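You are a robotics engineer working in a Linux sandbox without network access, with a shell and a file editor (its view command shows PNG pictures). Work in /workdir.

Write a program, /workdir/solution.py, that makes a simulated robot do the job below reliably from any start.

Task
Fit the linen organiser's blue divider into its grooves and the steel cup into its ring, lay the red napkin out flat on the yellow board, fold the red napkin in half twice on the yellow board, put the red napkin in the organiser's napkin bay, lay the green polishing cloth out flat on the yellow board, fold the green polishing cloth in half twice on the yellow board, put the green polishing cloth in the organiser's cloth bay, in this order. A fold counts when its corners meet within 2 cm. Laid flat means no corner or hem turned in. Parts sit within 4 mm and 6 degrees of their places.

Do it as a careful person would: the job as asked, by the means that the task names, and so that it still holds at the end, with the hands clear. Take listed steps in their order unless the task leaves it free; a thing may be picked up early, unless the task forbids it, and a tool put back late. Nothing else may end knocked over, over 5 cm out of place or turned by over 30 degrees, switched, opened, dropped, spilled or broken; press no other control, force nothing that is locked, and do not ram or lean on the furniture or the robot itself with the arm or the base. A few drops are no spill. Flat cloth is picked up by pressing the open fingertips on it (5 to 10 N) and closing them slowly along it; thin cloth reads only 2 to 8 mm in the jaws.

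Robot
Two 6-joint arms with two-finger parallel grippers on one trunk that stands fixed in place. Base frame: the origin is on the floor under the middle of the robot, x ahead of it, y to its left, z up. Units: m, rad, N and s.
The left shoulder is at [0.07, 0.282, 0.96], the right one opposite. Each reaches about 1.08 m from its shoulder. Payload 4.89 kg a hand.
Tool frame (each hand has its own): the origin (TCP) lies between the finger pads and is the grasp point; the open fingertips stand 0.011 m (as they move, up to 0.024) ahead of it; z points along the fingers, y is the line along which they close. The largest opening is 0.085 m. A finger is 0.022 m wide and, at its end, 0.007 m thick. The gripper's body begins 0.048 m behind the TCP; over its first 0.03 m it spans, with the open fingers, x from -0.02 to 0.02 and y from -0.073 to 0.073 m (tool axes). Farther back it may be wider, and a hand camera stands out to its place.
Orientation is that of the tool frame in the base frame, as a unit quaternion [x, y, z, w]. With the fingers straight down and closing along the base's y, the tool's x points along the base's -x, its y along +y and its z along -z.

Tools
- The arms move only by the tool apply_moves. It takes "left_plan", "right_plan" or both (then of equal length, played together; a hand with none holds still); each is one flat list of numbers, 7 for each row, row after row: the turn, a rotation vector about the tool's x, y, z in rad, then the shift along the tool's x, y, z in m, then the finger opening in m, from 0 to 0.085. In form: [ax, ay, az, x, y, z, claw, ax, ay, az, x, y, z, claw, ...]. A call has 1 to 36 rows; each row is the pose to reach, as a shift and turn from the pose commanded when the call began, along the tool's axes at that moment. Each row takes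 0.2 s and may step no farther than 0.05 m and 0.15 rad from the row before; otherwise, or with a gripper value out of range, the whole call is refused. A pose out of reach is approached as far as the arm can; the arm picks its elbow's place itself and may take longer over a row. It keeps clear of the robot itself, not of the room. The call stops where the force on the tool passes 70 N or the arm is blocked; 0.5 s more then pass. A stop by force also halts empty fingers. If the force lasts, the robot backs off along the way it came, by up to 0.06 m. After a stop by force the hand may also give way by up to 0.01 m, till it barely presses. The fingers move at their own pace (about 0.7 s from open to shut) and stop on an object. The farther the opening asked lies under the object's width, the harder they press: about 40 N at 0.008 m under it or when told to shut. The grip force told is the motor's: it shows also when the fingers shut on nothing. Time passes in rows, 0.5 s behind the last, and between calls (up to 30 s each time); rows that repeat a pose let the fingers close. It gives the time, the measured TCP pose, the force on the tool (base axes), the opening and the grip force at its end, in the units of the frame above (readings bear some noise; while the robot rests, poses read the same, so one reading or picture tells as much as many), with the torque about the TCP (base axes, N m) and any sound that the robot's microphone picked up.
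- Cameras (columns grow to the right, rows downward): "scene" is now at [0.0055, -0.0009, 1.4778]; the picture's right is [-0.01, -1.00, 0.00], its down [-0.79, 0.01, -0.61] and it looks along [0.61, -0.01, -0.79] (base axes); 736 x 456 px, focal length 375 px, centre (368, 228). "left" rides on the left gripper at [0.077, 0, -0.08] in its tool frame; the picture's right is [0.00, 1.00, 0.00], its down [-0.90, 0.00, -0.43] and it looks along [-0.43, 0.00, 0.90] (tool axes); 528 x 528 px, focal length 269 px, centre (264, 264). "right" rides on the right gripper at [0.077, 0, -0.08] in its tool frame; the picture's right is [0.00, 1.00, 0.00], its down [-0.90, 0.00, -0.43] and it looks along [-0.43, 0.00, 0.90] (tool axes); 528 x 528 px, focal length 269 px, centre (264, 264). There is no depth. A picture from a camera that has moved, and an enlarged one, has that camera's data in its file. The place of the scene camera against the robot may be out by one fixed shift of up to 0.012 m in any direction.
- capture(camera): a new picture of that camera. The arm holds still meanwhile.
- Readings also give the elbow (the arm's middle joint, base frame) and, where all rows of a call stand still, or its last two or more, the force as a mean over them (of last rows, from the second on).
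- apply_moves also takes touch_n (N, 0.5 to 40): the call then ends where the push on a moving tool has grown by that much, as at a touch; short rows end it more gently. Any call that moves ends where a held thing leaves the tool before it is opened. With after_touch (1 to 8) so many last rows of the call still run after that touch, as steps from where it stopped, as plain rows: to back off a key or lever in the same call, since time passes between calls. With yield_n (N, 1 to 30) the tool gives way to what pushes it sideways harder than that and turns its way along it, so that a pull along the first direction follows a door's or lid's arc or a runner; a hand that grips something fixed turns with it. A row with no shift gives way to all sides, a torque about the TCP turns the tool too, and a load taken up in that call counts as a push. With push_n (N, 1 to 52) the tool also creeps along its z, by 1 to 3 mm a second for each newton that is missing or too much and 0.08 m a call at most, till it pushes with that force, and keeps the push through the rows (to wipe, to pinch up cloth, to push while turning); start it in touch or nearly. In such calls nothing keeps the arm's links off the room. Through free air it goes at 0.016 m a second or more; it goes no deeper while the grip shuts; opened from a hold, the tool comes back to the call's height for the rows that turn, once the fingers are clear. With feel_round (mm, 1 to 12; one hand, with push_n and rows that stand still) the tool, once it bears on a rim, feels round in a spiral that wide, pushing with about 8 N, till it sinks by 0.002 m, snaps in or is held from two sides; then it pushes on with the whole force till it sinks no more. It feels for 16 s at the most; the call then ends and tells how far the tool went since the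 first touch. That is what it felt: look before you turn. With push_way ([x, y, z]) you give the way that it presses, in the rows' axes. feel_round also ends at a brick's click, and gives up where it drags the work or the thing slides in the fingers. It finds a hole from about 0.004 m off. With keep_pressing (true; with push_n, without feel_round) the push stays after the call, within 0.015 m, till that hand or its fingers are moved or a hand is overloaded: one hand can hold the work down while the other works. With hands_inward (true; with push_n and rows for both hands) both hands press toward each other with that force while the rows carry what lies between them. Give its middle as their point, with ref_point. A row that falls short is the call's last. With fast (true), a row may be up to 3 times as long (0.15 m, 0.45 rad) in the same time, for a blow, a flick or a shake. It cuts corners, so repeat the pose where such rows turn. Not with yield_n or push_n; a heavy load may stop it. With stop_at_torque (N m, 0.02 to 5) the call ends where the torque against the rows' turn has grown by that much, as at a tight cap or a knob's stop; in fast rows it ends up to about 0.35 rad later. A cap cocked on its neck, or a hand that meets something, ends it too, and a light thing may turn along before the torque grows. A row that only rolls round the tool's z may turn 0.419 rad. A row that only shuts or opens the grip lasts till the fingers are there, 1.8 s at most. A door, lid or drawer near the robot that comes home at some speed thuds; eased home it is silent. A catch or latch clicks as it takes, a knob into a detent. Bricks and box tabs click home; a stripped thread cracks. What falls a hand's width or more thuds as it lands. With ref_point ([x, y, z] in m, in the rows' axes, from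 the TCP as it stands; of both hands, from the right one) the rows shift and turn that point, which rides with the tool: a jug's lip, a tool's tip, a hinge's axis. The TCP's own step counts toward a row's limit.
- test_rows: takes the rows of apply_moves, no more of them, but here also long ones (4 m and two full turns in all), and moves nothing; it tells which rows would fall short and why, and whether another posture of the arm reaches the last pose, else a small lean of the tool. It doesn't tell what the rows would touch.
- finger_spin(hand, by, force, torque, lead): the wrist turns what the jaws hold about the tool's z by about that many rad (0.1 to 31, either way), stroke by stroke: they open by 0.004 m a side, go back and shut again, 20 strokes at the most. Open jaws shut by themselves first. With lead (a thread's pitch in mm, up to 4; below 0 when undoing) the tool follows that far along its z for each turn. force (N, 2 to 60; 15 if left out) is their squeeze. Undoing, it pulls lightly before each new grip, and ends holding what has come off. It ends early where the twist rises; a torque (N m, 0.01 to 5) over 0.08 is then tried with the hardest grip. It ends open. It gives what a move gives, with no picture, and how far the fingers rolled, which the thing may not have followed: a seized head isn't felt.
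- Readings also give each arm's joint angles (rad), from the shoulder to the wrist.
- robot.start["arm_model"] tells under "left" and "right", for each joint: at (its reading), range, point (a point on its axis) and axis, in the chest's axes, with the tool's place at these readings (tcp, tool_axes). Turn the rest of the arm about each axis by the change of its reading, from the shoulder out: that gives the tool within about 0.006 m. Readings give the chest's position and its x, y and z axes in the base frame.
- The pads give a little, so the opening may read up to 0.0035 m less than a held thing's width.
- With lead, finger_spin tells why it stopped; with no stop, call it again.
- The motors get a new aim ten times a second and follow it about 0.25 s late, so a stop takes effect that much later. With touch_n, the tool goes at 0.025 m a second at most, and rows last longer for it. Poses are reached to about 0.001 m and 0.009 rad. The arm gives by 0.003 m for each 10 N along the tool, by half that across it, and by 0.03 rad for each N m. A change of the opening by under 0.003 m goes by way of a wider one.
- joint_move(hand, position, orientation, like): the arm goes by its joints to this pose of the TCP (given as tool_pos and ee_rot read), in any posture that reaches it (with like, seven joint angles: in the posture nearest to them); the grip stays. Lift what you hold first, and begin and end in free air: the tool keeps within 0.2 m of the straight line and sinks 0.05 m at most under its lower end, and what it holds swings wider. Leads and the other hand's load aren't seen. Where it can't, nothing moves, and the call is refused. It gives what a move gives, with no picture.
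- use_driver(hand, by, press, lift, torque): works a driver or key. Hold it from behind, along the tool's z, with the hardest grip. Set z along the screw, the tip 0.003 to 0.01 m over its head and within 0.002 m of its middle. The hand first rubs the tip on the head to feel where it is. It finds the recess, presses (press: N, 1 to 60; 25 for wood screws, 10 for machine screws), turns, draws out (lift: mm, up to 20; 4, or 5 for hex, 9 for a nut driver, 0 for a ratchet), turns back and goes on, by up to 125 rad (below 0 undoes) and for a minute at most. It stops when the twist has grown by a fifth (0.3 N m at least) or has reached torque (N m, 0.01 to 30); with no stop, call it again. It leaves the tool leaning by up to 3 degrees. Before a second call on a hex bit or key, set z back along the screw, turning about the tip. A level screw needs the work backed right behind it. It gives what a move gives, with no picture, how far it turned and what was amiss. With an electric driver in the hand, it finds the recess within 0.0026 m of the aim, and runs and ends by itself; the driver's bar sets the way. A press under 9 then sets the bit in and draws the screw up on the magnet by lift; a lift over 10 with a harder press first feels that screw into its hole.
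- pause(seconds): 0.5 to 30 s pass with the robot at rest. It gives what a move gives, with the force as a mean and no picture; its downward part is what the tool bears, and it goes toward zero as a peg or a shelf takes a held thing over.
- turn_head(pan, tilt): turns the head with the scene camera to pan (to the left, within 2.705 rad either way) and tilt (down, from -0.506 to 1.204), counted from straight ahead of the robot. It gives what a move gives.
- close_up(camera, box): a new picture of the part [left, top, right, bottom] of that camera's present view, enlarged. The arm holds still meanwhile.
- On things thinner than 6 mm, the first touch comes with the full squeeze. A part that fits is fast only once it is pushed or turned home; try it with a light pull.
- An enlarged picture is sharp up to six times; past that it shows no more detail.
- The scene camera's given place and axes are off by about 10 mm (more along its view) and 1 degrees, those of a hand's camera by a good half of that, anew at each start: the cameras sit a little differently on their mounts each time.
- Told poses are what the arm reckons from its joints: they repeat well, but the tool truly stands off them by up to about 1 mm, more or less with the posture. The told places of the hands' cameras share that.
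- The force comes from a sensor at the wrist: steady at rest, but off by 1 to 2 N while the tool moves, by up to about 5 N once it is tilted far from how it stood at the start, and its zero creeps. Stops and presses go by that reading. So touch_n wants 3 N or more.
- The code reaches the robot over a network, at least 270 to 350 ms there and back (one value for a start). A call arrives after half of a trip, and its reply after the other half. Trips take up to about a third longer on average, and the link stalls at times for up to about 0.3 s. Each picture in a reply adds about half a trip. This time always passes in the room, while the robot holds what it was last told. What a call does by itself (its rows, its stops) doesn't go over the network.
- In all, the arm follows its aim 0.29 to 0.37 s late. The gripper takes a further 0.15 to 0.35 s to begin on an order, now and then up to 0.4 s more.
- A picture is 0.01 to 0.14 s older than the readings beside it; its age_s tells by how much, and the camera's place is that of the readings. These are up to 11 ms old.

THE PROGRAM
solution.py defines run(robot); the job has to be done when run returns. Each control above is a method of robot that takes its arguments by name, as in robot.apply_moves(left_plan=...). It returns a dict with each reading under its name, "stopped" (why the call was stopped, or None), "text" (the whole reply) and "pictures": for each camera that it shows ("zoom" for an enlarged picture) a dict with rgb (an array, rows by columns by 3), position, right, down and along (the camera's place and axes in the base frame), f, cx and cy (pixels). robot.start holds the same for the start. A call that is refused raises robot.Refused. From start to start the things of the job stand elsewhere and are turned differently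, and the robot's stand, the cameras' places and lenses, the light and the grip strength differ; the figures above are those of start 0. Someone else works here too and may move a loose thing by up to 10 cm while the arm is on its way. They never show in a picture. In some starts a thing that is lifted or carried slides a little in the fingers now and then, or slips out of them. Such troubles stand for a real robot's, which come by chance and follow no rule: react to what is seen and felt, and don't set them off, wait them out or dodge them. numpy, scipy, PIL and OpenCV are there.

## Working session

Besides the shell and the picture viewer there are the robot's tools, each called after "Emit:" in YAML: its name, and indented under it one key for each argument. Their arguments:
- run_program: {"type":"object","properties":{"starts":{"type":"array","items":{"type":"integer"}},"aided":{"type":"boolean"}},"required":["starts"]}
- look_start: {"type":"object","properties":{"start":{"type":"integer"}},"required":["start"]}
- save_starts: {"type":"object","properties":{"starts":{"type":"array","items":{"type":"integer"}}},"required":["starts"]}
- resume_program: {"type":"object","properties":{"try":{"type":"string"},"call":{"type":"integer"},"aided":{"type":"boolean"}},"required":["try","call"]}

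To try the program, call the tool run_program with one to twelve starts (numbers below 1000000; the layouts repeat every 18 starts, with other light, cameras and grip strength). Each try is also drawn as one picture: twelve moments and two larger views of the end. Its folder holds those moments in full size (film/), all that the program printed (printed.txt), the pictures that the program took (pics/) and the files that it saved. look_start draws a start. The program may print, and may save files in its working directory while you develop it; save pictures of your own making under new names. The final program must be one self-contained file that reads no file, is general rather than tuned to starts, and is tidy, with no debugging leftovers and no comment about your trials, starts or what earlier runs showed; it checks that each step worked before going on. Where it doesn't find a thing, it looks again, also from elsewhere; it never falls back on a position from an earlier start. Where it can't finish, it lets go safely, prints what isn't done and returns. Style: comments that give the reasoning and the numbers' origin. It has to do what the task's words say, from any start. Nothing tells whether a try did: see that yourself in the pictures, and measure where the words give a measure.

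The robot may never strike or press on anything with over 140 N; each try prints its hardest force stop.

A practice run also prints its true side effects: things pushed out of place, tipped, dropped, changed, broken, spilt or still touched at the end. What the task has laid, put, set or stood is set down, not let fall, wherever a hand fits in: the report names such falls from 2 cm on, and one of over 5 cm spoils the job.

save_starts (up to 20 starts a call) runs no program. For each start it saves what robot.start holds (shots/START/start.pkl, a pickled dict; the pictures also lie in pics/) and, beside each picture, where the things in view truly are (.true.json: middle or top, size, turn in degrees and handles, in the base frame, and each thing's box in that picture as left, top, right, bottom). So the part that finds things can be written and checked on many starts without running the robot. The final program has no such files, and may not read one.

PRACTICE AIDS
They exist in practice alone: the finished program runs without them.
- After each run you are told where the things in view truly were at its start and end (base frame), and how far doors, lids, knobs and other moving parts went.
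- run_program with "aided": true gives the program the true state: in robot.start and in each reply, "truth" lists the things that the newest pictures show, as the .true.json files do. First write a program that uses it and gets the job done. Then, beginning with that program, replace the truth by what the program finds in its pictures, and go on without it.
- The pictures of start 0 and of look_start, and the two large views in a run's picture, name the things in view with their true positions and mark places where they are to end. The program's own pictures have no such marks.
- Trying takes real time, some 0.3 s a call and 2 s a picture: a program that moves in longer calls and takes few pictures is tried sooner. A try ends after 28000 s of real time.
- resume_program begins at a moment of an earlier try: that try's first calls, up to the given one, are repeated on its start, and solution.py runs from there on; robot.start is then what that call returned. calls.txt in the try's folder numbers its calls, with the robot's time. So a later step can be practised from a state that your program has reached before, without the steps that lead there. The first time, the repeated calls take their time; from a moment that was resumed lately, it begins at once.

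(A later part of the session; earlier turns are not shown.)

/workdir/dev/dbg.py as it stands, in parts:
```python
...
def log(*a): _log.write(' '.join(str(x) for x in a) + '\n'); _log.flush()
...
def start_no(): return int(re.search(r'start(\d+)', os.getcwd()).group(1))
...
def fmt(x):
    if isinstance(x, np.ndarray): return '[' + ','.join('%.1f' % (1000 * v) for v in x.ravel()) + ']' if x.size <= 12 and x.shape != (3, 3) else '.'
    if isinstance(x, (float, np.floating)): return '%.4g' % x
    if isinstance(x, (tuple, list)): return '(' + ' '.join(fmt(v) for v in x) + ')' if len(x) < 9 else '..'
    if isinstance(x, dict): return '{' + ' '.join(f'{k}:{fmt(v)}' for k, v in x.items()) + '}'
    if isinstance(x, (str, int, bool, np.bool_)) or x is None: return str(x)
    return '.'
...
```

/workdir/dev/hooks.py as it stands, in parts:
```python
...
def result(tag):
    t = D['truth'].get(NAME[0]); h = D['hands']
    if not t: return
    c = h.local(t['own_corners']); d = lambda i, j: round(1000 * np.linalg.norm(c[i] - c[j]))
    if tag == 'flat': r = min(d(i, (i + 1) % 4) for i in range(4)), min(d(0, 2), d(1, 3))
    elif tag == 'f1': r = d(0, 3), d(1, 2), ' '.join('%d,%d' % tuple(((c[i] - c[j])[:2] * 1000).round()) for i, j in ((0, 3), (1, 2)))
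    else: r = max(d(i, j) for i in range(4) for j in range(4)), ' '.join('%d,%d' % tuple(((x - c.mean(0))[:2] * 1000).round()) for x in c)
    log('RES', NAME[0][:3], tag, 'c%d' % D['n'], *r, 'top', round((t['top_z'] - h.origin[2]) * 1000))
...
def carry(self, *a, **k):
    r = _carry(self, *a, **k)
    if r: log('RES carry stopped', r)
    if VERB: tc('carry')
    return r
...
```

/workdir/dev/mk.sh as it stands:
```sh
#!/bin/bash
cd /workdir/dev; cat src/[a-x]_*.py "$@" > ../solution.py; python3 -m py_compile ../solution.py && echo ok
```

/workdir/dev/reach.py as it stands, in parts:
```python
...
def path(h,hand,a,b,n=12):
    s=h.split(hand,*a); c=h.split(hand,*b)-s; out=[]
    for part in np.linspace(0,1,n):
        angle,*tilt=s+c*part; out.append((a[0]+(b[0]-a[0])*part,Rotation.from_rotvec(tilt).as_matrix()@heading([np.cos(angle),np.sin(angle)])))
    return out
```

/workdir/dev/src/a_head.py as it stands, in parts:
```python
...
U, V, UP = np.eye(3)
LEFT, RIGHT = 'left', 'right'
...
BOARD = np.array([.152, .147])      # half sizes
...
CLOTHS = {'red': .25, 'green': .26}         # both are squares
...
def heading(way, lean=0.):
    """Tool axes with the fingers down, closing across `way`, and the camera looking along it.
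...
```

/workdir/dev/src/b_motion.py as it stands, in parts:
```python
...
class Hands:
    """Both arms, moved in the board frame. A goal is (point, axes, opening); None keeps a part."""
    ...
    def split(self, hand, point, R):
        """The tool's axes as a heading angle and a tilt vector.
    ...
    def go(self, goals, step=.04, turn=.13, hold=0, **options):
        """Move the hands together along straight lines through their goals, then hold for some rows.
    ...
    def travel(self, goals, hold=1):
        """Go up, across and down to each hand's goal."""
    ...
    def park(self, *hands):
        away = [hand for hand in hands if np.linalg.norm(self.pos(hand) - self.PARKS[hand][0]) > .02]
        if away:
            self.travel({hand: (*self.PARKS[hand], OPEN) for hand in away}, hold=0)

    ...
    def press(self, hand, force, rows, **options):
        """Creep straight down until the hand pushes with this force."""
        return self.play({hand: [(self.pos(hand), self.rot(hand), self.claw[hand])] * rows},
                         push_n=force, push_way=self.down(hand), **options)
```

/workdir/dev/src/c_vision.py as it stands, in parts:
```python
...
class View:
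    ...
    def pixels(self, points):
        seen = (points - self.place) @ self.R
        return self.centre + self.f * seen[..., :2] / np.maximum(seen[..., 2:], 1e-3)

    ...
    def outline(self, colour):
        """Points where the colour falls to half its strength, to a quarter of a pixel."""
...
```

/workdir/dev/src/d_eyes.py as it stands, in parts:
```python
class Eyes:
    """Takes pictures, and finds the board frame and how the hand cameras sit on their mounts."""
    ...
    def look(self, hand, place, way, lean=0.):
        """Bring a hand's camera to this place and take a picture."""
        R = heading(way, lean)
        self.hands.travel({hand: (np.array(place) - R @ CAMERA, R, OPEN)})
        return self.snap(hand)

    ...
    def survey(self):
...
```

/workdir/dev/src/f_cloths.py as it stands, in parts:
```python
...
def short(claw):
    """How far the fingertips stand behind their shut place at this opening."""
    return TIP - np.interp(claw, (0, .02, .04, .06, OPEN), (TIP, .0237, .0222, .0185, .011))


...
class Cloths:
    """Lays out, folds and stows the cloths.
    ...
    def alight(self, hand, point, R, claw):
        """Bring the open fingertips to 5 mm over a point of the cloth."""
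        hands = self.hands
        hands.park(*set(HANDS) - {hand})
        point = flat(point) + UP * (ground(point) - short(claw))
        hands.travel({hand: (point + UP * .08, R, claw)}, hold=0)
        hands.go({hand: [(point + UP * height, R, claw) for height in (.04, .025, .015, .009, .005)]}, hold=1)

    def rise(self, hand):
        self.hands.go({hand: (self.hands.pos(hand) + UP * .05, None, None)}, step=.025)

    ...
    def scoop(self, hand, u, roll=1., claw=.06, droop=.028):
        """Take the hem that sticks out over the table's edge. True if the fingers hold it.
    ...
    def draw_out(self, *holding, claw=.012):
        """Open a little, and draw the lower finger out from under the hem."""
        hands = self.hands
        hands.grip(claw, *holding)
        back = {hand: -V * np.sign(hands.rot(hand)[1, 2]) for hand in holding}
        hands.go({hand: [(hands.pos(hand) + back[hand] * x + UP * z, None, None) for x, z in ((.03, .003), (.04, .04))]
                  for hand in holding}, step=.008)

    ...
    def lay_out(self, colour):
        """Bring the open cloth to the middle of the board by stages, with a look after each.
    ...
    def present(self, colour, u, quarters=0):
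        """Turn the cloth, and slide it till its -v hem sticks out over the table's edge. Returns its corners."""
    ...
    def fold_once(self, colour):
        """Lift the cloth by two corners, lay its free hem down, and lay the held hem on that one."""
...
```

```bash
cd /workdir/dev; cp -r src src_ctx16_run093
cat > x29.py <<'E'
# second fold: grip offset and smoothing, napkin only
OFF = {0: .009, 1: .015}[start_no() % 2] if MODE == 'grip' else -.004
def fold_again(self, colour):
    size = CLOTHS[colour]
    corners = self.present(colour, min(-.063 - OFF, -.06) if OFF < .012 else -.076, -1)
    grip = min(corners[:2, 0].mean() + OFF, -.058)
    log('RES grip', fmt(grip - corners[:2, 0].mean()), fmt(corners[:2, 0]))
    near = self.outline[np.abs(self.outline[:, 1] + BOARD[1] - .009) < .005, 0].min()
    self.hands.park(RIGHT)
    if self.scoop(LEFT, grip):
        across, along = self.SECOND_AIM[colour]
        start = self.eyes.edge - .003
        end = corners[3, 1] - (start - corners[0, 1]) + along
        radius = (end - start) / 2
        self.carry({LEFT: U * grip}, [(start + radius * (1 - np.cos(angle)), .8 * radius * np.sin(angle), roll)
                                      for angle, roll in np.linspace((.3, 1.), (2.6, -.9), 9)], .015)
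        self.carry({LEFT: U * (grip + corners[3, 0] - near + across)}, [(end, .019, -.9)], .01, 1)
        self.draw_out(LEFT)
        shots(self, colour, 'f2')
def shots(self, colour, tag):
    self.look(colour); result(tag)
    D.setdefault('shots', []).append((tag, self.view))
    D['shots'].append((tag, self.eyes.look(RIGHT, (-.03, .16, .16), -V, .3)))
    from PIL import Image
    for i, (t, v) in enumerate(D['shots']):
        c = v.pixels(np.array([-.065, -.02, .01])); r = 75 if i % 2 == 0 else 120
        Image.fromarray(v.rgb).crop((int(c[0]) - r, int(c[1]) - r, int(c[0]) + r, int(c[1]) + r)).resize((300, 300), Image.LANCZOS).save('s%d.png' % i)
def smooth(self, colour, var):
    hands = self.hands
    o = self.outline; closed = o[:, 0].max(); free = self.corners[3, 1]; R = heading(U)
    log('RES smooth', var, fmt(closed), fmt(free))
    if var in 'AB':
        claw, z = .05, {'A': .015, 'B': .009}[var]
        p = np.array([closed - .055, free - .04, z - short(claw)])
        hands.travel({RIGHT: (p + UP * .06, R, claw)}, hold=0)
        hands.go({RIGHT: [(p + UP * .015, None, None), (p, None, None), (p + U * .03, None, None), (p + U * .075, None, None)]}, step=.012, hold=1)
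        self.rise(RIGHT)
    else:
        p = np.array([closed - .045, free - .055, 0]) if var == 'C' else np.array([closed - .015, free - .085, 0])
        self.alight(RIGHT, p, R, .06 if var == 'C' else .02)
        hands.press(RIGHT, 7, 5)
        self.rise(RIGHT)
    shots(self, colour, 's' + var)
def run(robot):
    try:
        hands = Hands(robot); eyes = Eyes(hands); cloths = Cloths(hands, eyes)
        eyes.survey()
        cloths.lay_out('red'); cloths.fold_once('red'); fold_again(cloths, 'red')
        for var in (['AB', 'BD', 'CA', 'DB'][start_no() % 4] if MODE != 'grip' else ['AD', 'BC'][start_no() // 2 % 2]):
            smooth(cloths, 'red', var)
    except Exception: log('RES', traceback.format_exc()[-700:])
E
echo "MODE = 'grip'" > mode.py; ./mk.sh dbg.py hooks.py mode.py x29.py
```

```text
ok
```

Emit:
run_program:
  starts: [238,239,240,241,242,243,244,245,246,247,248,249]
  aided: true

```text
start 238: the program ran to its end; ended at 326 s after 126 calls; force stops 0; side effects: none; picture: runs/094_start238/film.png
truly, at the start (base frame, m): divider middle [0.794, 0.06, 0.773], turned -46.0 degrees; straw cup middle [0.697, 0.147, 0.775], turned 146.0 degrees; red napkin middle [0.44, 0.053, 0.741], its own corners [[0.257, 0.052, 0.741], [0.434, -0.124, 0.74], [0.614, 0.053, 0.745], [0.437, 0.228, 0.741]], 100% lying open; yellow board top [0.651, -0.081, 0.744], turned -45.0 degrees; organiser's napkin bay top [0.799, -0.3, 0.745], turned -45.0 degrees; green polishing cloth middle [0.549, 0.229, 0.739], its own corners [[0.387, 0.23, 0.69], [0.514, 0.048, 0.741], [0.727, 0.202, 0.741], [0.571, 0.402, 0.718]], 99% lying open; organiser's cloth bay top [0.922, -0.177, 0.745], turned -45.0 degrees; divider rest middle [0.794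, 0.06, 0.75], turned -46.0 degrees; measure leaflet middle [0.885, 0.459, 0.873], turned 45.0 degrees; valve spring middle [0.933, 0.099, 0.763], turned 135.0 degrees; plunger middle [0.99, 0.156, 0.777], turned 135.0 degrees
truly, at the end (base frame, m): divider middle [0.794, 0.06, 0.773], turned -46.0 degrees; straw cup middle [0.697, 0.147, 0.775], turned 146.0 degrees; red napkin middle [0.638, -0.081, 0.748], its own corners [[0.622, 0.003, 0.746], [0.63, 0.002, 0.747], [0.634, -0.001, 0.749], [0.621, 0.001, 0.745]], 27% lying open; yellow board top [0.651, -0.081, 0.744], turned -45.0 degrees; green polishing cloth middle [0.549, 0.229, 0.738], its own corners [[0.386, 0.23, 0.69], [0.514, 0.048, 0.741], [0.727, 0.202, 0.741], [0.571, 0.402, 0.718]], 99% lying open; organiser's cloth bay top [0.922, -0.177, 0.745], turned -45.0 degrees; divider rest middle [0.794, 0.06, 0.75], turned -46.0 degrees; valve spring middle [0.933, 0.099, 0.763], turned 135.0 degrees; linen organiser middle [0.84, -0.217, 0.757], turned -45.0 degrees; chamber seal middle [0.993, 0.039, 0.761], turned 135.0 degrees; drying board middle [0.993, 0.095, 0.756], turned 45.0 degrees; chamber seal middle [1.05, 0.095, 0.761], turned 135.0 degrees

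start 239: the program ran to its end; ended at 349 s after 132 calls; force stops 0; side effects: none; picture: runs/094_start239/film.png
truly, at the start (base frame, m): divider middle [0.833, -0.058, 0.773], turned -44.0 degrees; straw cup middle [0.792, 0.057, 0.775], turned -61.0 degrees; red napkin middle [0.436, -0.057, 0.739], its own corners [[0.256, -0.037, 0.73], [0.433, -0.208, 0.694], [0.607, -0.079, 0.748], [0.452, 0.116, 0.741]], 100% lying open; yellow board top [0.686, -0.187, 0.744], turned -45.0 degrees; organiser's napkin bay top [0.834, -0.406, 0.745], turned -45.0 degrees; green polishing cloth middle [0.574, 0.106, 0.74], its own corners [[0.385, 0.086, 0.733], [0.585, -0.077, 0.747], [0.754, 0.123, 0.741], [0.567, 0.275, 0.708]], 100% lying open; organiser's cloth bay top [0.957, -0.283, 0.745], turned -45.0 degrees; measure leaflet middle [0.92, 0.353, 0.873], turned 45.0 degrees; divider rest middle [0.833, -0.058, 0.75], turned -44.0 degrees; valve spring middle [0.969, -0.007, 0.763], turned 135.0 degrees; plunger middle [1.025, 0.049, 0.777], turned 135.0 degrees
truly, at the end (base frame, m): divider middle [0.833, -0.058, 0.773], turned -44.0 degrees; straw cup middle [0.792, 0.057, 0.775], turned -61.0 degrees; red napkin middle [0.669, -0.183, 0.749], its own corners [[0.656, -0.098, 0.746], [0.678, -0.121, 0.746], [0.678, -0.111, 0.761], [0.656, -0.1, 0.745]], 27% lying open; yellow board top [0.686, -0.187, 0.744], turned -45.0 degrees; green polishing cloth middle [0.574, 0.107, 0.739], its own corners [[0.386, 0.086, 0.733], [0.585, -0.076, 0.746], [0.754, 0.123, 0.741], [0.567, 0.275, 0.708]], 100% lying open; organiser's cloth bay top [0.957, -0.283, 0.745], turned -45.0 degrees; divider rest middle [0.833, -0.058, 0.75],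 turned -44.0 degrees; valve spring middle [0.969, -0.007, 0.763], turned 135.0 degrees; linen organiser middle [0.875, -0.324, 0.757], turned -45.0 degrees; chamber seal middle [1.029, -0.067, 0.761], turned 135.0 degrees; drying board middle [1.029, -0.011, 0.756], turned 45.0 degrees; plunger middle [1.025, 0.049, 0.777], turned 135.0 degrees; chamber seal middle [1.085, -0.011, 0.761], turned 135.0 degrees

start 240: the program ran to its end; ended at 351 s after 132 calls; force stops 0; side effects: none; picture: runs/094_start240/film.png
truly, at the start (base frame, m): divider middle [0.799, 0.198, 0.773], turned -44.0 degrees; straw cup middle [0.707, 0.283, 0.775], turned 127.0 degrees; red napkin middle [0.408, 0.184, 0.739], its own corners [[0.239, 0.186, 0.706], [0.419, 0.014, 0.717], [0.58, 0.193, 0.748], [0.394, 0.358, 0.74]], 100% lying open; yellow board top [0.651, 0.061, 0.744], turned -45.0 degrees; organiser's napkin bay top [0.799, -0.158, 0.745], turned -45.0 degrees; green polishing cloth middle [0.553, 0.373, 0.739], its own corners [[0.373, 0.362, 0.711], [0.542, 0.189, 0.743], [0.733, 0.37, 0.741], [0.561, 0.546, 0.715]], 99% lying open; organiser's cloth bay top [0.922, -0.035, 0.745], turned -45.0 degrees; measure leaflet middle [0.885, 0.6, 0.873], turned 45.0 degrees; divider rest middle [0.799, 0.198, 0.75], turned -44.0 degrees; linen organiser middle [0.84, -0.076, 0.757], turned -45.0 degrees; valve spring middle [0.933, 0.24, 0.763], turned 135.0 degrees; plunger middle [0.99, 0.297, 0.777], turned 135.0 degrees
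truly, at the end (base frame, m): divider middle [0.799, 0.198, 0.773], turned -44.0 degrees; straw cup middle [0.707, 0.283, 0.775], turned 127.0 degrees; red napkin middle [0.631, 0.06, 0.749], its own corners [[0.615, 0.142, 0.745], [0.622, 0.139, 0.747], [0.619, 0.137, 0.75], [0.613, 0.14, 0.745]], 27% lying open; yellow board top [0.651, 0.061, 0.744], turned -45.0 degrees; green polishing cloth middle [0.553, 0.373, 0.739], its own corners [[0.374, 0.362, 0.71], [0.542, 0.189, 0.741], [0.733, 0.37, 0.741], [0.561, 0.546, 0.715]], 99% lying open; organiser's cloth bay top [0.922, -0.035, 0.745], turned -45.0 degrees; divider rest middle [0.799, 0.198, 0.75], turned -44.0 degrees; valve spring middle [0.933, 0.24, 0.763], turned 135.0 degrees; linen organiser middle [0.84, -0.076, 0.757], turned -45.0 degrees; chamber seal middle [0.993, 0.18, 0.761], turned 135.0 degrees; drying board middle [0.993, 0.237, 0.756], turned 45.0 degrees; plunger middle [0.99, 0.297, 0.777], turned 135.0 degrees; chamber seal middle [1.05, 0.237, 0.761], turned 135.0 degrees

start 241: the program ran to its end; ended at 346 s after 132 calls; force stops 0; side effects: none; picture: runs/094_start241/film.png
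truly, at the start (base frame, m): divider middle [0.829, -0.052, 0.773], turned -42.0 degrees; straw cup middle [0.739, 0.035, 0.775], turned 137.0 degrees; red napkin middle [0.437, -0.04, 0.739], its own corners [[0.266, -0.015, 0.711], [0.409, -0.199, 0.705], [0.606, -0.074, 0.749], [0.467, 0.133, 0.741]], 100% lying open; yellow board top [0.686, -0.187, 0.744], turned -45.0 degrees; organiser's napkin bay top [0.834, -0.406, 0.745], turned -45.0 degrees; green polishing cloth middle [0.591, 0.119, 0.74], its own corners [[0.413, 0.13, 0.707], [0.561, -0.063, 0.742], [0.771, 0.095, 0.741], [0.61, 0.292, 0.717]], 100% lying open; organiser's cloth bay top [0.957, -0.283, 0.745], turned -45.0 degrees; measure leaflet middle [0.92, 0.353, 0.873], turned 45.0 degrees
truly, at the end (base frame, m): divider middle [0.829, -0.052, 0.773], turned -42.0 degrees; straw cup middle [0.739, 0.035, 0.775], turned 137.0 degrees; red napkin middle [0.652, -0.169, 0.748], its own corners [[0.638, -0.081, 0.746], [0.663, -0.11, 0.747], [0.659, -0.106, 0.765], [0.638, -0.087, 0.745]], 28% lying open; yellow board top [0.686, -0.187, 0.744], turned -45.0 degrees; green polishing cloth middle [0.591, 0.119, 0.739], its own corners [[0.413, 0.13, 0.708], [0.561, -0.063, 0.741], [0.771, 0.095, 0.741], [0.61, 0.292, 0.717]], 100% lying open; organiser's cloth bay top [0.957, -0.283, 0.745], turned -45.0 degrees; divider rest middle [0.829, -0.052, 0.75], turned -42.0 degrees; valve spring middle [0.969, -0.007, 0.763], turned 135.0 degrees; linen organiser middle [0.875, -0.324, 0.757], turned -45.0 degrees; chamber seal middle [1.029, -0.067, 0.761], turned 135.0 degrees; drying board middle [1.029, -0.011, 0.756], turned 45.0 degrees; plunger middle [1.025, 0.049, 0.777], turned 135.0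 degrees; chamber seal middle [1.085, -0.011, 0.761], turned 135.0 degrees

start 242: the program ran to its end; ended at 366 s after 141 calls; force stops 0; side effects: none; picture: runs/094_start242/film.png
truly, at the start (base frame, m): divider middle [0.911, 0.092, 0.773], turned -51.0 degrees; straw cup middle [0.788, 0.189, 0.775], turned 136.0 degrees; red napkin middle [0.517, 0.116, 0.74], its own corners [[0.341, 0.119, 0.717], [0.5, -0.06, 0.739], [0.69, 0.106, 0.741], [0.527, 0.288, 0.729]], 100% lying open; yellow board top [0.757, -0.045, 0.744], turned -45.0 degrees; organiser's napkin bay top [0.905, -0.264, 0.745], turned -45.0 degrees; green polishing cloth middle [0.656, 0.266, 0.739], its own corners [[0.473, 0.259, 0.716], [0.647, 0.082, 0.742], [0.837, 0.263, 0.741], [0.666, 0.436, 0.71]], 100% lying open; organiser's cloth bay top [1.028, -0.141, 0.745], turned -45.0 degrees; divider rest middle [0.911, 0.092, 0.75], turned -51.0 degrees; measure leaflet middle [0.991, 0.494, 0.873], turned 45.0 degrees
truly, at the end (base frame, m): divider middle [0.911, 0.092, 0.773], turned -51.0 degrees; straw cup middle [0.788, 0.189, 0.775], turned 136.0 degrees; red napkin middle [0.743, -0.044, 0.748], its own corners [[0.728, 0.041, 0.746], [0.733, 0.038, 0.747], [0.735, 0.034, 0.75], [0.728, 0.037, 0.745]], 27% lying open; yellow board top [0.757, -0.045, 0.744], turned -45.0 degrees; organiser's napkin bay top [0.905, -0.264, 0.745], turned -45.0 degrees; green polishing cloth middle [0.657, 0.266, 0.738], its own corners [[0.479, 0.253, 0.709], [0.647, 0.082, 0.741], [0.837, 0.263, 0.741], [0.666, 0.436, 0.71]], 99% lying open; organiser's cloth bay top [1.028, -0.141, 0.745], turned -45.0 degrees; divider rest middle [0.911, 0.092,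 0.75], turned -51.0 degrees; linen organiser middle [0.946, -0.182, 0.757], turned -45.0 degrees; valve spring middle [1.039, 0.134, 0.763], turned 135.0 degrees; chamber seal middle [1.1, 0.074, 0.761], turned 135.0 degrees; drying board middle [1.1, 0.131, 0.756], turned 45.0 degrees; plunger middle [1.096, 0.191, 0.777], turned 135.0 degrees; chamber seal middle [1.156, 0.131, 0.761], turned 135.0 degrees

start 243: the program ran to its end; ended at 354 s after 132 calls; force stops 0; side effects: none; picture: runs/094_start243/film.png
truly, at the start (base frame, m): divider middle [0.881, 0.128, 0.773], turned -49.0 degrees; straw cup middle [0.762, 0.244, 0.775], turned 134.0 degrees; red napkin middle [0.473, 0.136, 0.74], its own corners [[0.292, 0.144, 0.733], [0.462, -0.035, 0.721], [0.646, 0.126, 0.746], [0.481, 0.31, 0.736]], 100% lying open; yellow board top [0.721, -0.01, 0.744], turned -45.0 degrees; organiser's napkin bay top [0.87, -0.229, 0.745], turned -45.0 degrees; green polishing cloth middle [0.612, 0.293, 0.739], its own corners [[0.424, 0.276, 0.73], [0.62, 0.11, 0.745], [0.792, 0.307, 0.741], [0.611, 0.458, 0.703]], 99% lying open; organiser's cloth bay top [0.993, -0.106, 0.745], turned -45.0 degrees
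truly, at the end (base frame, m): divider middle [0.881, 0.128, 0.773], turned -49.0 degrees; straw cup middle [0.762, 0.244, 0.775], turned 134.0 degrees; red napkin middle [0.699, -0.006, 0.749], its own corners [[0.681, 0.079, 0.745], [0.712, 0.046, 0.747], [0.7, 0.063, 0.763], [0.683, 0.079, 0.745]], 28% lying open; yellow board top [0.721, -0.01, 0.744], turned -45.0 degrees; organiser's napkin bay top [0.87, -0.229, 0.745], turned -45.0 degrees; green polishing cloth middle [0.613, 0.293, 0.739], its own corners [[0.427, 0.272, 0.723], [0.62, 0.109, 0.741], [0.792, 0.307, 0.741], [0.612, 0.458, 0.702]], 98% lying open; organiser's cloth bay top [0.993, -0.106, 0.745], turned -45.0 degrees; divider rest middle [0.881, 0.128, 0.75], turned -49.0 degrees; valve spring middle [1.004, 0.17, 0.763], turned 135.0 degrees; linen organiser middle [0.91, -0.147, 0.757], turned -45.0 degrees; chamber seal middle [1.064, 0.11, 0.761], turned 135.0 degrees; drying board middle [1.064, 0.166, 0.756], turned 45.0 degrees; plunger middle [1.061, 0.226, 0.777], turned 135.0 degrees; chamber seal middle [1.121, 0.166, 0.761], turned 135.0 degrees

start 244: the program ran to its end; ended at 350 s after 135 calls; force stops 0; side effects: none; picture: runs/094_start244/film.png
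truly, at the start (base frame, m): divider middle [0.873, 0.197, 0.773], turned -35.0 degrees; straw cup middle [0.781, 0.291, 0.775], turned 131.0 degrees; red napkin middle [0.486, 0.181, 0.74], its own corners [[0.324, 0.174, 0.699], [0.504, 0.006, 0.732], [0.657, 0.204, 0.747], [0.459, 0.354, 0.74]], 100% lying open; yellow board top [0.721, 0.061, 0.744], turned -45.0 degrees; organiser's napkin bay top [0.87, -0.158, 0.745], turned -45.0 degrees; green polishing cloth middle [0.616, 0.353, 0.74], its own corners [[0.426, 0.345, 0.734], [0.615, 0.169, 0.746], [0.797, 0.359, 0.741], [0.61, 0.532, 0.724]], 100% lying open; organiser's cloth bay top [0.993, -0.035, 0.745], turned -45.0 degrees; linen organiser middle [0.91, -0.076, 0.757], turned -45.0 degrees; measure leaflet middle [0.956, 0.6, 0.873], turned 45.0 degrees; divider rest middle [0.873, 0.197, 0.75], turned -35.0 degrees
truly, at the end (base frame, m): divider middle [0.873, 0.197, 0.773], turned -35.0 degrees; straw cup middle [0.781, 0.291, 0.775], turned 131.0 degrees; red napkin middle [0.702, 0.069, 0.748], its own corners [[0.69, 0.154, 0.746], [0.698, 0.148, 0.747], [0.686, 0.141, 0.759], [0.689, 0.151, 0.745]], 28% lying open; yellow board top [0.721, 0.061, 0.744], turned -45.0 degrees; organiser's napkin bay top [0.87, -0.158, 0.745], turned -45.0 degrees; green polishing cloth middle [0.616, 0.353, 0.74], its own corners [[0.426, 0.344, 0.732], [0.614, 0.173, 0.752], [0.797, 0.359, 0.741], [0.61, 0.532, 0.724]], 100% lying open; organiser's cloth bay top [0.993, -0.035, 0.745], turned -45.0 degrees; divider rest middle [0.873, 0.197, 0.75], turned -35.0 degrees; linen organiser middle [0.91, -0.076, 0.757], turned -45.0 degrees; valve spring middle [1.004, 0.24, 0.763], turned 135.0 degrees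; chamber seal middle [1.064, 0.18, 0.761], turned 135.0 degrees; drying board middle [1.064, 0.237, 0.756], turned 45.0 degrees; chamber seal middle [1.121, 0.237, 0.761], turned 135.0 degrees

start 245: the program ran to its end; ended at 321 s after 125 calls; force stops 0; side effects: none; picture: runs/094_start245/film.png
truly, at the start (base frame, m): divider middle [0.793, -0.017, 0.773], turned -44.0 degrees; straw cup middle [0.706, 0.089, 0.775], turned 134.0 degrees; red napkin middle [0.441, -0.019, 0.741], its own corners [[0.259, -0.011, 0.741], [0.426, -0.196, 0.739], [0.615, -0.029, 0.745], [0.447, 0.156, 0.741]], 100% lying open; yellow board top [0.651, -0.151, 0.744], turned -45.0 degrees; organiser's napkin bay top [0.799, -0.371, 0.745], turned -45.0 degrees; green polishing cloth middle [0.555, 0.155, 0.74], its own corners [[0.375, 0.159, 0.711], [0.534, -0.028, 0.742], [0.734, 0.139, 0.741], [0.565, 0.329, 0.718]], 100% lying open; organiser's cloth bay top [0.922, -0.247, 0.745], turned -45.0 degrees; linen organiser middle [0.84, -0.288, 0.757], turned -45.0 degrees; divider rest middle [0.793, -0.017, 0.75], turned -44.0 degrees
truly, at the end (base frame, m): divider middle [0.793, -0.017, 0.773], turned -44.0 degrees; straw cup middle [0.706, 0.089, 0.775], turned 134.0 degrees; red napkin middle [0.619, -0.129, 0.748], its own corners [[0.61, -0.04, 0.745], [0.633, -0.075, 0.747], [0.615, -0.055, 0.765], [0.61, -0.045, 0.745]], 28% lying open; yellow board top [0.651, -0.151, 0.744], turned -45.0 degrees; green polishing cloth middle [0.555, 0.155, 0.74], its own corners [[0.374, 0.159, 0.712], [0.534, -0.028, 0.741], [0.734, 0.139, 0.741], [0.565, 0.329, 0.718]], 100% lying open; organiser's cloth bay top [0.922, -0.247, 0.745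], turned -45.0 degrees; divider rest middle [0.793, -0.017, 0.75], turned -44.0 degrees; valve spring middle [0.933, 0.028, 0.763], turned 135.0 degrees; linen organiser middle [0.84, -0.288, 0.757], turned -45.0 degrees; chamber seal middle [0.993, -0.032, 0.761], turned 135.0 degrees; drying board middle [0.993, 0.025, 0.756], turned 45.0 degrees; plunger middle [0.99, 0.085, 0.777], turned 135.0 degrees; chamber seal middle [1.05, 0.025, 0.761], turned 135.0 degrees

start 246: the program ran to its end; ended at 364 s after 132 calls; force stops 0; side effects: none; picture: runs/094_start246/film.png
truly, at the start (base frame, m): divider middle [0.795, 0.131, 0.773], turned -45.0 degrees; straw cup middle [0.759, 0.242, 0.775], turned -103.0 degrees; red napkin middle [0.402, 0.125, 0.739], its own corners [[0.22, 0.147, 0.735], [0.391, -0.031, 0.699], [0.573, 0.101, 0.748], [0.421, 0.298, 0.741]], 100% lying open; yellow board top [0.651, -0.01, 0.744], turned -45.0 degrees; organiser's napkin bay top [0.799, -0.229, 0.745], turned -45.0 degrees; green polishing cloth middle [0.574, 0.277, 0.741], its own corners [[0.384, 0.278, 0.742], [0.566, 0.093, 0.749], [0.756, 0.274, 0.741], [0.573, 0.459, 0.736]], 100% lying open; organiser's cloth bay top [0.922, -0.106, 0.745], turned -45.0 degrees; linen organiser middle [0.84, -0.147, 0.757], turned -45.0 degrees; divider rest middle [0.795, 0.131, 0.75], turned -45.0 degrees
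truly, at the end (base frame, m): divider middle [0.795, 0.131, 0.773], turned -45.0 degrees; straw cup middle [0.759, 0.242, 0.775], turned -103.0 degrees; red napkin middle [0.636, -0.005, 0.748], its own corners [[0.623, 0.081, 0.746], [0.629, 0.078, 0.747], [0.627, 0.07, 0.754], [0.622, 0.075, 0.745]], 28% lying open; yellow board top [0.651, -0.01, 0.744], turned -45.0 degrees; green polishing cloth middle [0.575, 0.277, 0.741], its own corners [[0.384, 0.278, 0.741], [0.566, 0.093, 0.748], [0.756, 0.274, 0.741], [0.573, 0.459, 0.736]], 100% lying open; organiser's cloth bay top [0.922, -0.106, 0.745], turned -45.0 degrees; divider rest middle [0.795, 0.131, 0.75], turned -45.0 degrees; valve spring middle [0.933, 0.17, 0.763], turned 135.0 degrees; linen organiser middle [0.84, -0.147, 0.757], turned -45.0 degrees; chamber seal middle [0.993, 0.11, 0.761], turned 135.0 degrees; drying board middle [0.993, 0.166, 0.756], turned 45.0 degrees; plunger middle [0.99, 0.226, 0.777], turned 135.0 degrees; chamber seal middle [1.05, 0.166, 0.761], turned 135.0 degrees

start 247: the program ran to its end; ended at 357 s after 132 calls; force stops 0; side effects: none; picture: runs/094_start247/film.png
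truly, at the start (base frame, m): divider middle [0.826, 0.169, 0.773], turned -39.0 degrees; straw cup middle [0.732, 0.253, 0.775], turned 137.0 degrees; red napkin middle [0.433, 0.167, 0.739], its own corners [[0.251, 0.179, 0.734], [0.425, 0.002, 0.71], [0.605, 0.154, 0.746], [0.443, 0.341, 0.738]], 100% lying open; yellow board top [0.686, 0.025, 0.744], turned -45.0 degrees; organiser's napkin bay top [0.834, -0.194, 0.745], turned -45.0 degrees; green polishing cloth middle [0.593, 0.34, 0.739], its own corners [[0.408, 0.34, 0.721], [0.581, 0.156, 0.742], [0.774, 0.335, 0.741], [0.595, 0.504, 0.705]], 100% lying open; organiser's cloth bay top [0.957, -0.071, 0.745], turned -45.0 degrees; divider rest middle [0.826, 0.169, 0.75], turned -39.0 degrees; linen organiser middle [0.875, -0.111, 0.757], turned -45.0 degrees
truly, at the end (base frame, m): divider middle [0.826, 0.169, 0.773], turned -39.0 degrees; straw cup middle [0.732, 0.253, 0.775], turned 137.0 degrees; red napkin middle [0.665, 0.032, 0.748], its own corners [[0.647, 0.116, 0.746], [0.656, 0.115, 0.747], [0.659, 0.108, 0.749], [0.647, 0.111, 0.745]], 28% lying open; yellow board top [0.686, 0.025, 0.744], turned -45.0 degrees; organiser's napkin bay top [0.834, -0.194, 0.745], turned -45.0 degrees; green polishing cloth middle [0.593, 0.34, 0.739], its own corners [[0.413, 0.334, 0.711], [0.581, 0.157, 0.741], [0.774, 0.335, 0.741], [0.596, 0.504, 0.705]], 100% lying open; organiser's cloth bay top [0.957, -0.071, 0.745], turned -45.0 degrees; divider rest middle [0.826, 0.169, 0.75], turned -39.0 degrees; valve spring middle [0.969, 0.205, 0.763], turned 135.0 degrees; linen organiser middle [0.875, -0.111, 0.757], turned -45.0 degrees; chamber seal middle [1.029, 0.145, 0.761], turned 135.0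 degrees; drying board middle [1.029, 0.202, 0.756], turned 45.0 degrees; plunger middle [1.025, 0.262, 0.777], turned 135.0 degrees; chamber seal middle [1.085, 0.202, 0.761], turned 135.0 degrees

start 248: the program ran to its end; ended at 341 s after 132 calls; force stops 0; side effects: none; picture: runs/094_start248/film.png
truly, at the start (base frame, m): divider middle [0.866, 0.052, 0.773], turned -47.0 degrees; straw cup middle [0.788, 0.214, 0.775], turned -17.0 degrees; red napkin middle [0.467, 0.05, 0.738], its own corners [[0.296, 0.069, 0.71], [0.47, -0.106, 0.698], [0.638, 0.038, 0.747], [0.473, 0.224, 0.74]], 98% lying open; yellow board top [0.721, -0.081, 0.744], turned -45.0 degrees; organiser's napkin bay top [0.87, -0.3, 0.745], turned -45.0 degrees; green polishing cloth middle [0.609, 0.184, 0.741], its own corners [[0.419, 0.199, 0.738], [0.585, 0.0, 0.746], [0.789, 0.166, 0.741], [0.623, 0.366, 0.741]], 100% lying open; organiser's cloth bay top [0.993, -0.177, 0.745], turned -45.0 degrees; linen organiser middle [0.91, -0.217, 0.757], turned -45.0 degrees
truly, at the end (base frame, m): divider middle [0.866, 0.052, 0.773], turned -47.0 degrees; straw cup middle [0.788, 0.214, 0.775], turned -17.0 degrees; red napkin middle [0.7, -0.075, 0.748], its own corners [[0.688, 0.007, 0.746], [0.695, 0.007, 0.747], [0.689, 0.008, 0.749], [0.687, 0.004, 0.745]], 27% lying open; yellow board top [0.721, -0.081, 0.744], turned -45.0 degrees; green polishing cloth middle [0.609, 0.183, 0.741], its own corners [[0.419, 0.199, 0.735], [0.585, 0.0, 0.745], [0.789, 0.166, 0.741], [0.622, 0.366, 0.741]], 100% lying open; organiser's cloth bay top [0.993, -0.177, 0.745], turned -45.0 degrees; divider rest middle [0.866, 0.052, 0.75], turned -47.0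 degrees; valve spring middle [1.004, 0.099, 0.763], turned 135.0 degrees; linen organiser middle [0.91, -0.217, 0.757], turned -45.0 degrees; chamber seal middle [1.064, 0.039, 0.761], turned 135.0 degrees; drying board middle [1.064, 0.095, 0.756], turned 45.0 degrees; plunger middle [1.061, 0.156, 0.777], turned 135.0 degrees; chamber seal middle [1.121, 0.095, 0.761], turned 135.0 degrees

start 249: the program ran to its end; ended at 351 s after 133 calls; force stops 0; side effects: none; picture: runs/094_start249/film.png
truly, at the start (base frame, m): divider middle [0.795, 0.131, 0.773], turned -45.0 degrees; straw cup middle [0.694, 0.227, 0.775], turned 135.0 degrees; red napkin middle [0.384, 0.131, 0.737], its own corners [[0.214, 0.138, 0.705], [0.395, -0.032, 0.708], [0.556, 0.133, 0.741], [0.382, 0.298, 0.719]], 96% lying open; yellow board top [0.651, -0.01, 0.744], turned -45.0 degrees; organiser's napkin bay top [0.799, -0.229, 0.745], turned -45.0 degrees; green polishing cloth middle [0.533, 0.282, 0.739], its own corners [[0.35, 0.28, 0.715], [0.519, 0.098, 0.742], [0.713, 0.275, 0.741], [0.541, 0.46, 0.722]], 100% lying open; organiser's cloth bay top [0.922, -0.106, 0.745], turned -45.0 degrees; divider rest middle [0.795, 0.131, 0.75], turned -45.0 degrees; measure leaflet middle [0.885, 0.529, 0.873], turned 45.0 degrees; valve spring middle [0.933, 0.17, 0.763], turned 135.0 degrees; plunger middle [0.99, 0.226, 0.777], turned 135.0 degrees; drying board middle [0.993, 0.166, 0.756], turned 45.0 degrees; linen organiser middle [0.84, -0.147, 0.757], turned -45.0 degrees; chamber seal middle [0.993, 0.11, 0.761], turned 135.0 degrees
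truly, at the end (base frame, m): divider middle [0.795, 0.131, 0.773], turned -45.0 degrees; straw cup middle [0.694, 0.227, 0.775], turned 135.0 degrees; red napkin middle [0.622, 0.004, 0.748], its own corners [[0.608, 0.088, 0.746], [0.615, 0.084, 0.747], [0.607, 0.08, 0.749], [0.609, 0.086, 0.745]], 28% lying open; yellow board top [0.651, -0.01, 0.744], turned -45.0 degrees; green polishing cloth middle [0.533, 0.282, 0.739], its own corners [[0.355, 0.274, 0.708], [0.519, 0.098, 0.741], [0.713, 0.275, 0.741], [0.541, 0.46, 0.722]], 100% lying open; organiser's cloth bay top [0.922, -0.106, 0.745], turned -45.0 degrees; divider rest middle [0.795, 0.131, 0.75], turned -45.0 degrees; valve spring middle [0.933, 0.17, 0.763], turned 135.0 degrees; linen organiser middle [0.84, -0.147, 0.757], turned -45.0 degrees; chamber seal middle [0.993, 0.11, 0.761], turned 135.0 degrees; drying board middle [0.993, 0.166, 0.756], turned 45.0 degrees; plunger middle [0.99, 0.226, 0.777], turned 135.0 degrees; chamber seal middle [1.05, 0.166, 0.761], turned 135.0 degrees
```

```bash
cd /workdir; for d in runs/094_start*; do echo "${d: -3} $(grep '^RES' $d/log.txt | grep -v -E 'flat| f1 ' | sed 's/RES //; s/red //' | tr '\n' '|' | cut -c1-330)"; done
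cat > dev/shots.py <<'E'
import glob, sys, os
from PIL import Image, ImageDraw
dirs = sorted(glob.glob(f'/workdir/runs/{sys.argv[1]}_start*'))
cols = [int(c) for c in sys.argv[2].split(',')]
if len(sys.argv) > 3: dirs = [d for d in dirs if d[-3:] in sys.argv[3:]]
W = 230; per = max(1, 8 // len(cols)); rows = -(-len(dirs) // per)
sheet = Image.new('RGB', (W * per * len(cols), W * rows))
for k, d in enumerate(dirs):
    for j, c in enumerate(cols):
        if os.path.exists(f'{d}/s{c}.png'):
            im = Image.open(f'{d}/s{c}.png').resize((W, W), Image.LANCZOS); ImageDraw.Draw(im).text((3, 3), f'{d[-3:]} {c}', fill=(0, 0, 255))
            sheet.paste(im, ((k % per * len(cols) + j) * W, k // per * W))
sheet.save('/workdir/sheets/shots.png')
E
python3 dev/shots.py 094 0,1
```

```text
238 grip 0.009 [-132.9,-8.8]|f2 c109 9 -3,-1 4,3 2,1 -3,-4 top 27|smooth B -0.008 0.05905|sB c116 15 -5,-2 1,3 8,3 -4,-4 top 28|smooth C 0.059 0.04069|sC c124 14 -5,-2 2,3 7,4 -4,-4 top 23|
239 grip 0.015 [-133.9,-13.9]|f2 c115 31 -10,1 21,-4 -3,4 -8,-1 top 33|smooth B -0.015 0.06296|sB c122 32 -15,-1 17,-1 11,4 -13,-2 top 36|smooth C 0.049 0.0418|sC c130 32 -14,-1 17,-2 10,5 -13,-2 top 28|
240 grip 0.008792 [-128.7,-4.8]|f2 c115 11 -3,0 5,2 3,1 -5,-3 top 42|smooth A -0.013 0.04894|sA c122 10 -4,0 4,3 4,1 -4,-3 top 42|smooth D 0.057 0.0315|sD c130 9 -3,0 4,3 3,-1 -3,-3 top 33|
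241 grip 0.01414 [-133.7,-10.6]|f2 c115 34 -12,4 21,-2 1,-3 -10,1 top 25|smooth A -0.017 0.05598|sA c122 41 -20,1 20,-2 17,2 -17,-2 top 30|smooth D 0.03 0.04077|sD c130 38 -19,2 19,0 14,0 -14,-2 top 21|
242 grip 0.00827 [-127.8,-4.7]|f2 c124 8 -4,1 2,2 3,-2 -1,-2 top 27|smooth B -0.009 0.05397|sB c131 12 -5,0 1,3 7,0 -3,-2 top 26|smooth C 0.06 0.04066|sC c139 11 -5,0 1,2 5,0 -2,-2 top 20|
243 grip 0.015 [-130.8,-15.8]|f2 c115 42 -14,2 27,-5 -2,-1 -11,3 top 29|smooth B -0.017 0.05403|sB c122 46 -19,0 27,-3 11,2 -18,1 top 33|smooth C 0.051 0.03566|sC c130 45 -18,0 27,-2 7,2 -16,1 top 22|
244 grip 0.009 [-128.8,-8.9]|f2 c115 14 -4,2 6,2 2,-3 -4,-1 top 36|smooth A -0.011 0.05497|sA c123 16 -5,1 6,3 4,-3 -5,-1 top 37|smooth D 0.048 0.04473|sD c132 19 -4,3 5,5 2,-9 -3,1 top 28|
245 grip 0.015 [-137.8,-12.8]|f2 c108 43 -12,5 30,-7 -7,-1 -11,2 top 28|smooth A -0.019 0.05596|sA c115 43 -15,4 28,-5 -1,-1 -13,2 top 28|smooth D 0.029 0.04986|sD c123 42 -15,5 26,-4 -1,-2 -11,1 top 21|
246 grip 0.009 [-130.8,-5.8]|f2 c115 12 -4,2 2,4 3,-3 -1,-3 top 27|smooth B -0.012 0.05595|sB c122 18 -6,1 0,4 10,-1 -3,-4 top 26|smooth C 0.055 0.04472|sC c130 14 -5,2 1,4 5,-3 -2,-3 top 23|
247 grip 0.015 [-139.9,-14.9]|f2 c115 11 -5,0 2,4 5,0 -2,-4 top 27|smooth B -0.017 0.05401|sB c122 15 -6,-1 1,5 8,1 -3,-5 top 26|smooth C 0.051 0.03869|sC c130 15 -6,-1 1,4 8,2 -3,-5 top 24|
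248 grip 0.00831 [-125.8,-6.8]|f2 c115 11 -3,0 6,2 0,1 -3,-3 top 43|smooth A -0.013 0.05593|sA c122 10 -4,-1 4,3 3,2 -3,-3 top 41|smooth D 0.046 0.04067|sD c130 9 -2,-1 3,4 -2,1 0,-4 top 22|
249 grip 0.01379 [-133.8,-9.8]|f2 c116 7 -3,0 4,2 0,0 -1,-2 top 31|smooth A -0.016 0.05292|sA c123 10 -5,0 4,2 4,0 -3,-2 top 33|smooth D 0.038 0.04071|sD c131 9 -4,1 4,3 1,-5 -2,1 top 30|
```

View /workdir/sheets/shots.png

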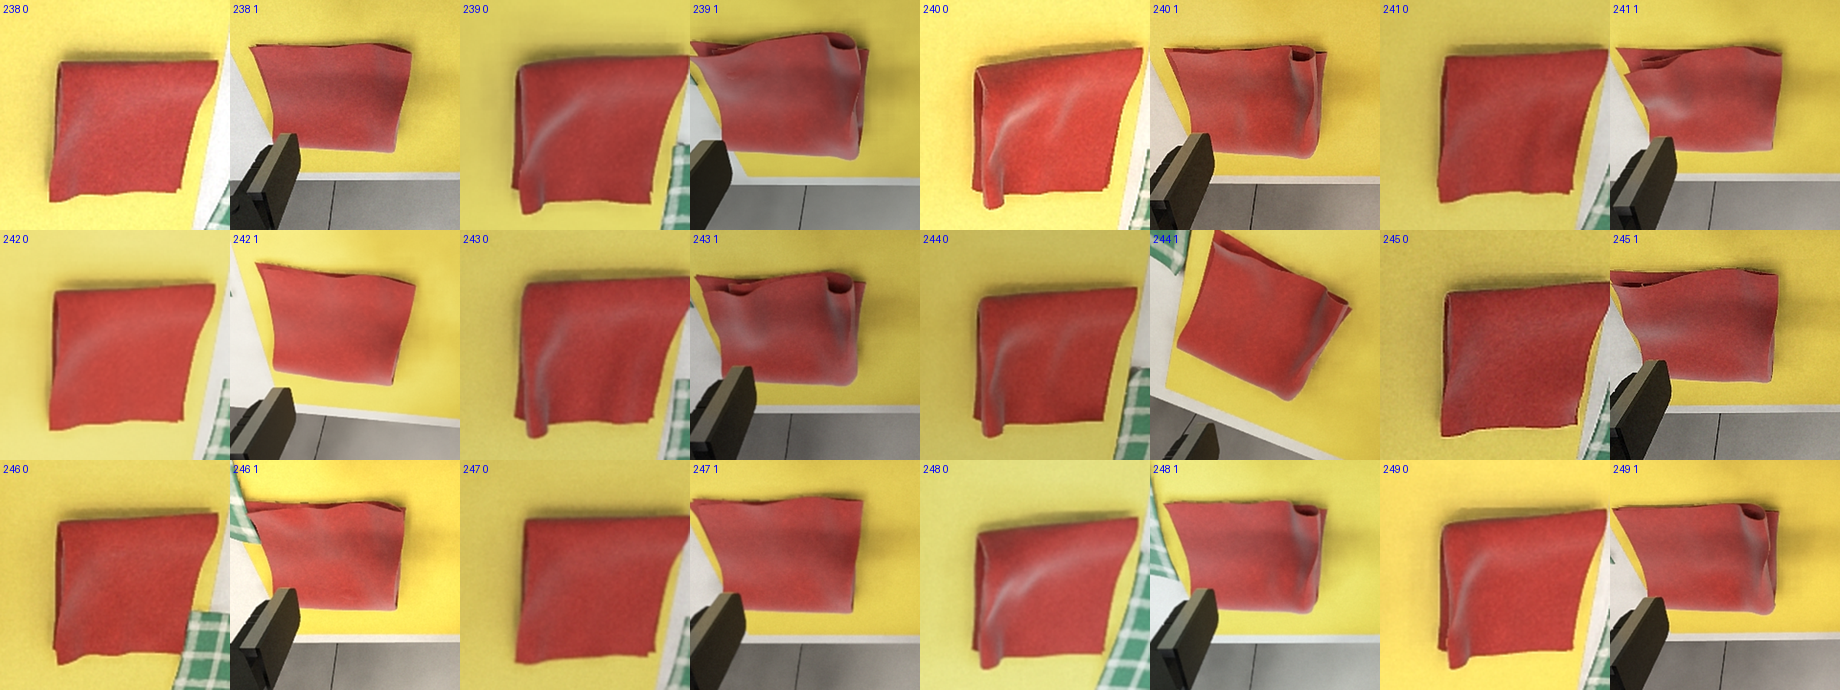

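```bash
cd /workdir; python3 dev/shots.py 094 0,1,2,3,4,5 239 240 243 244 248 249
```

```text
(no output)
```

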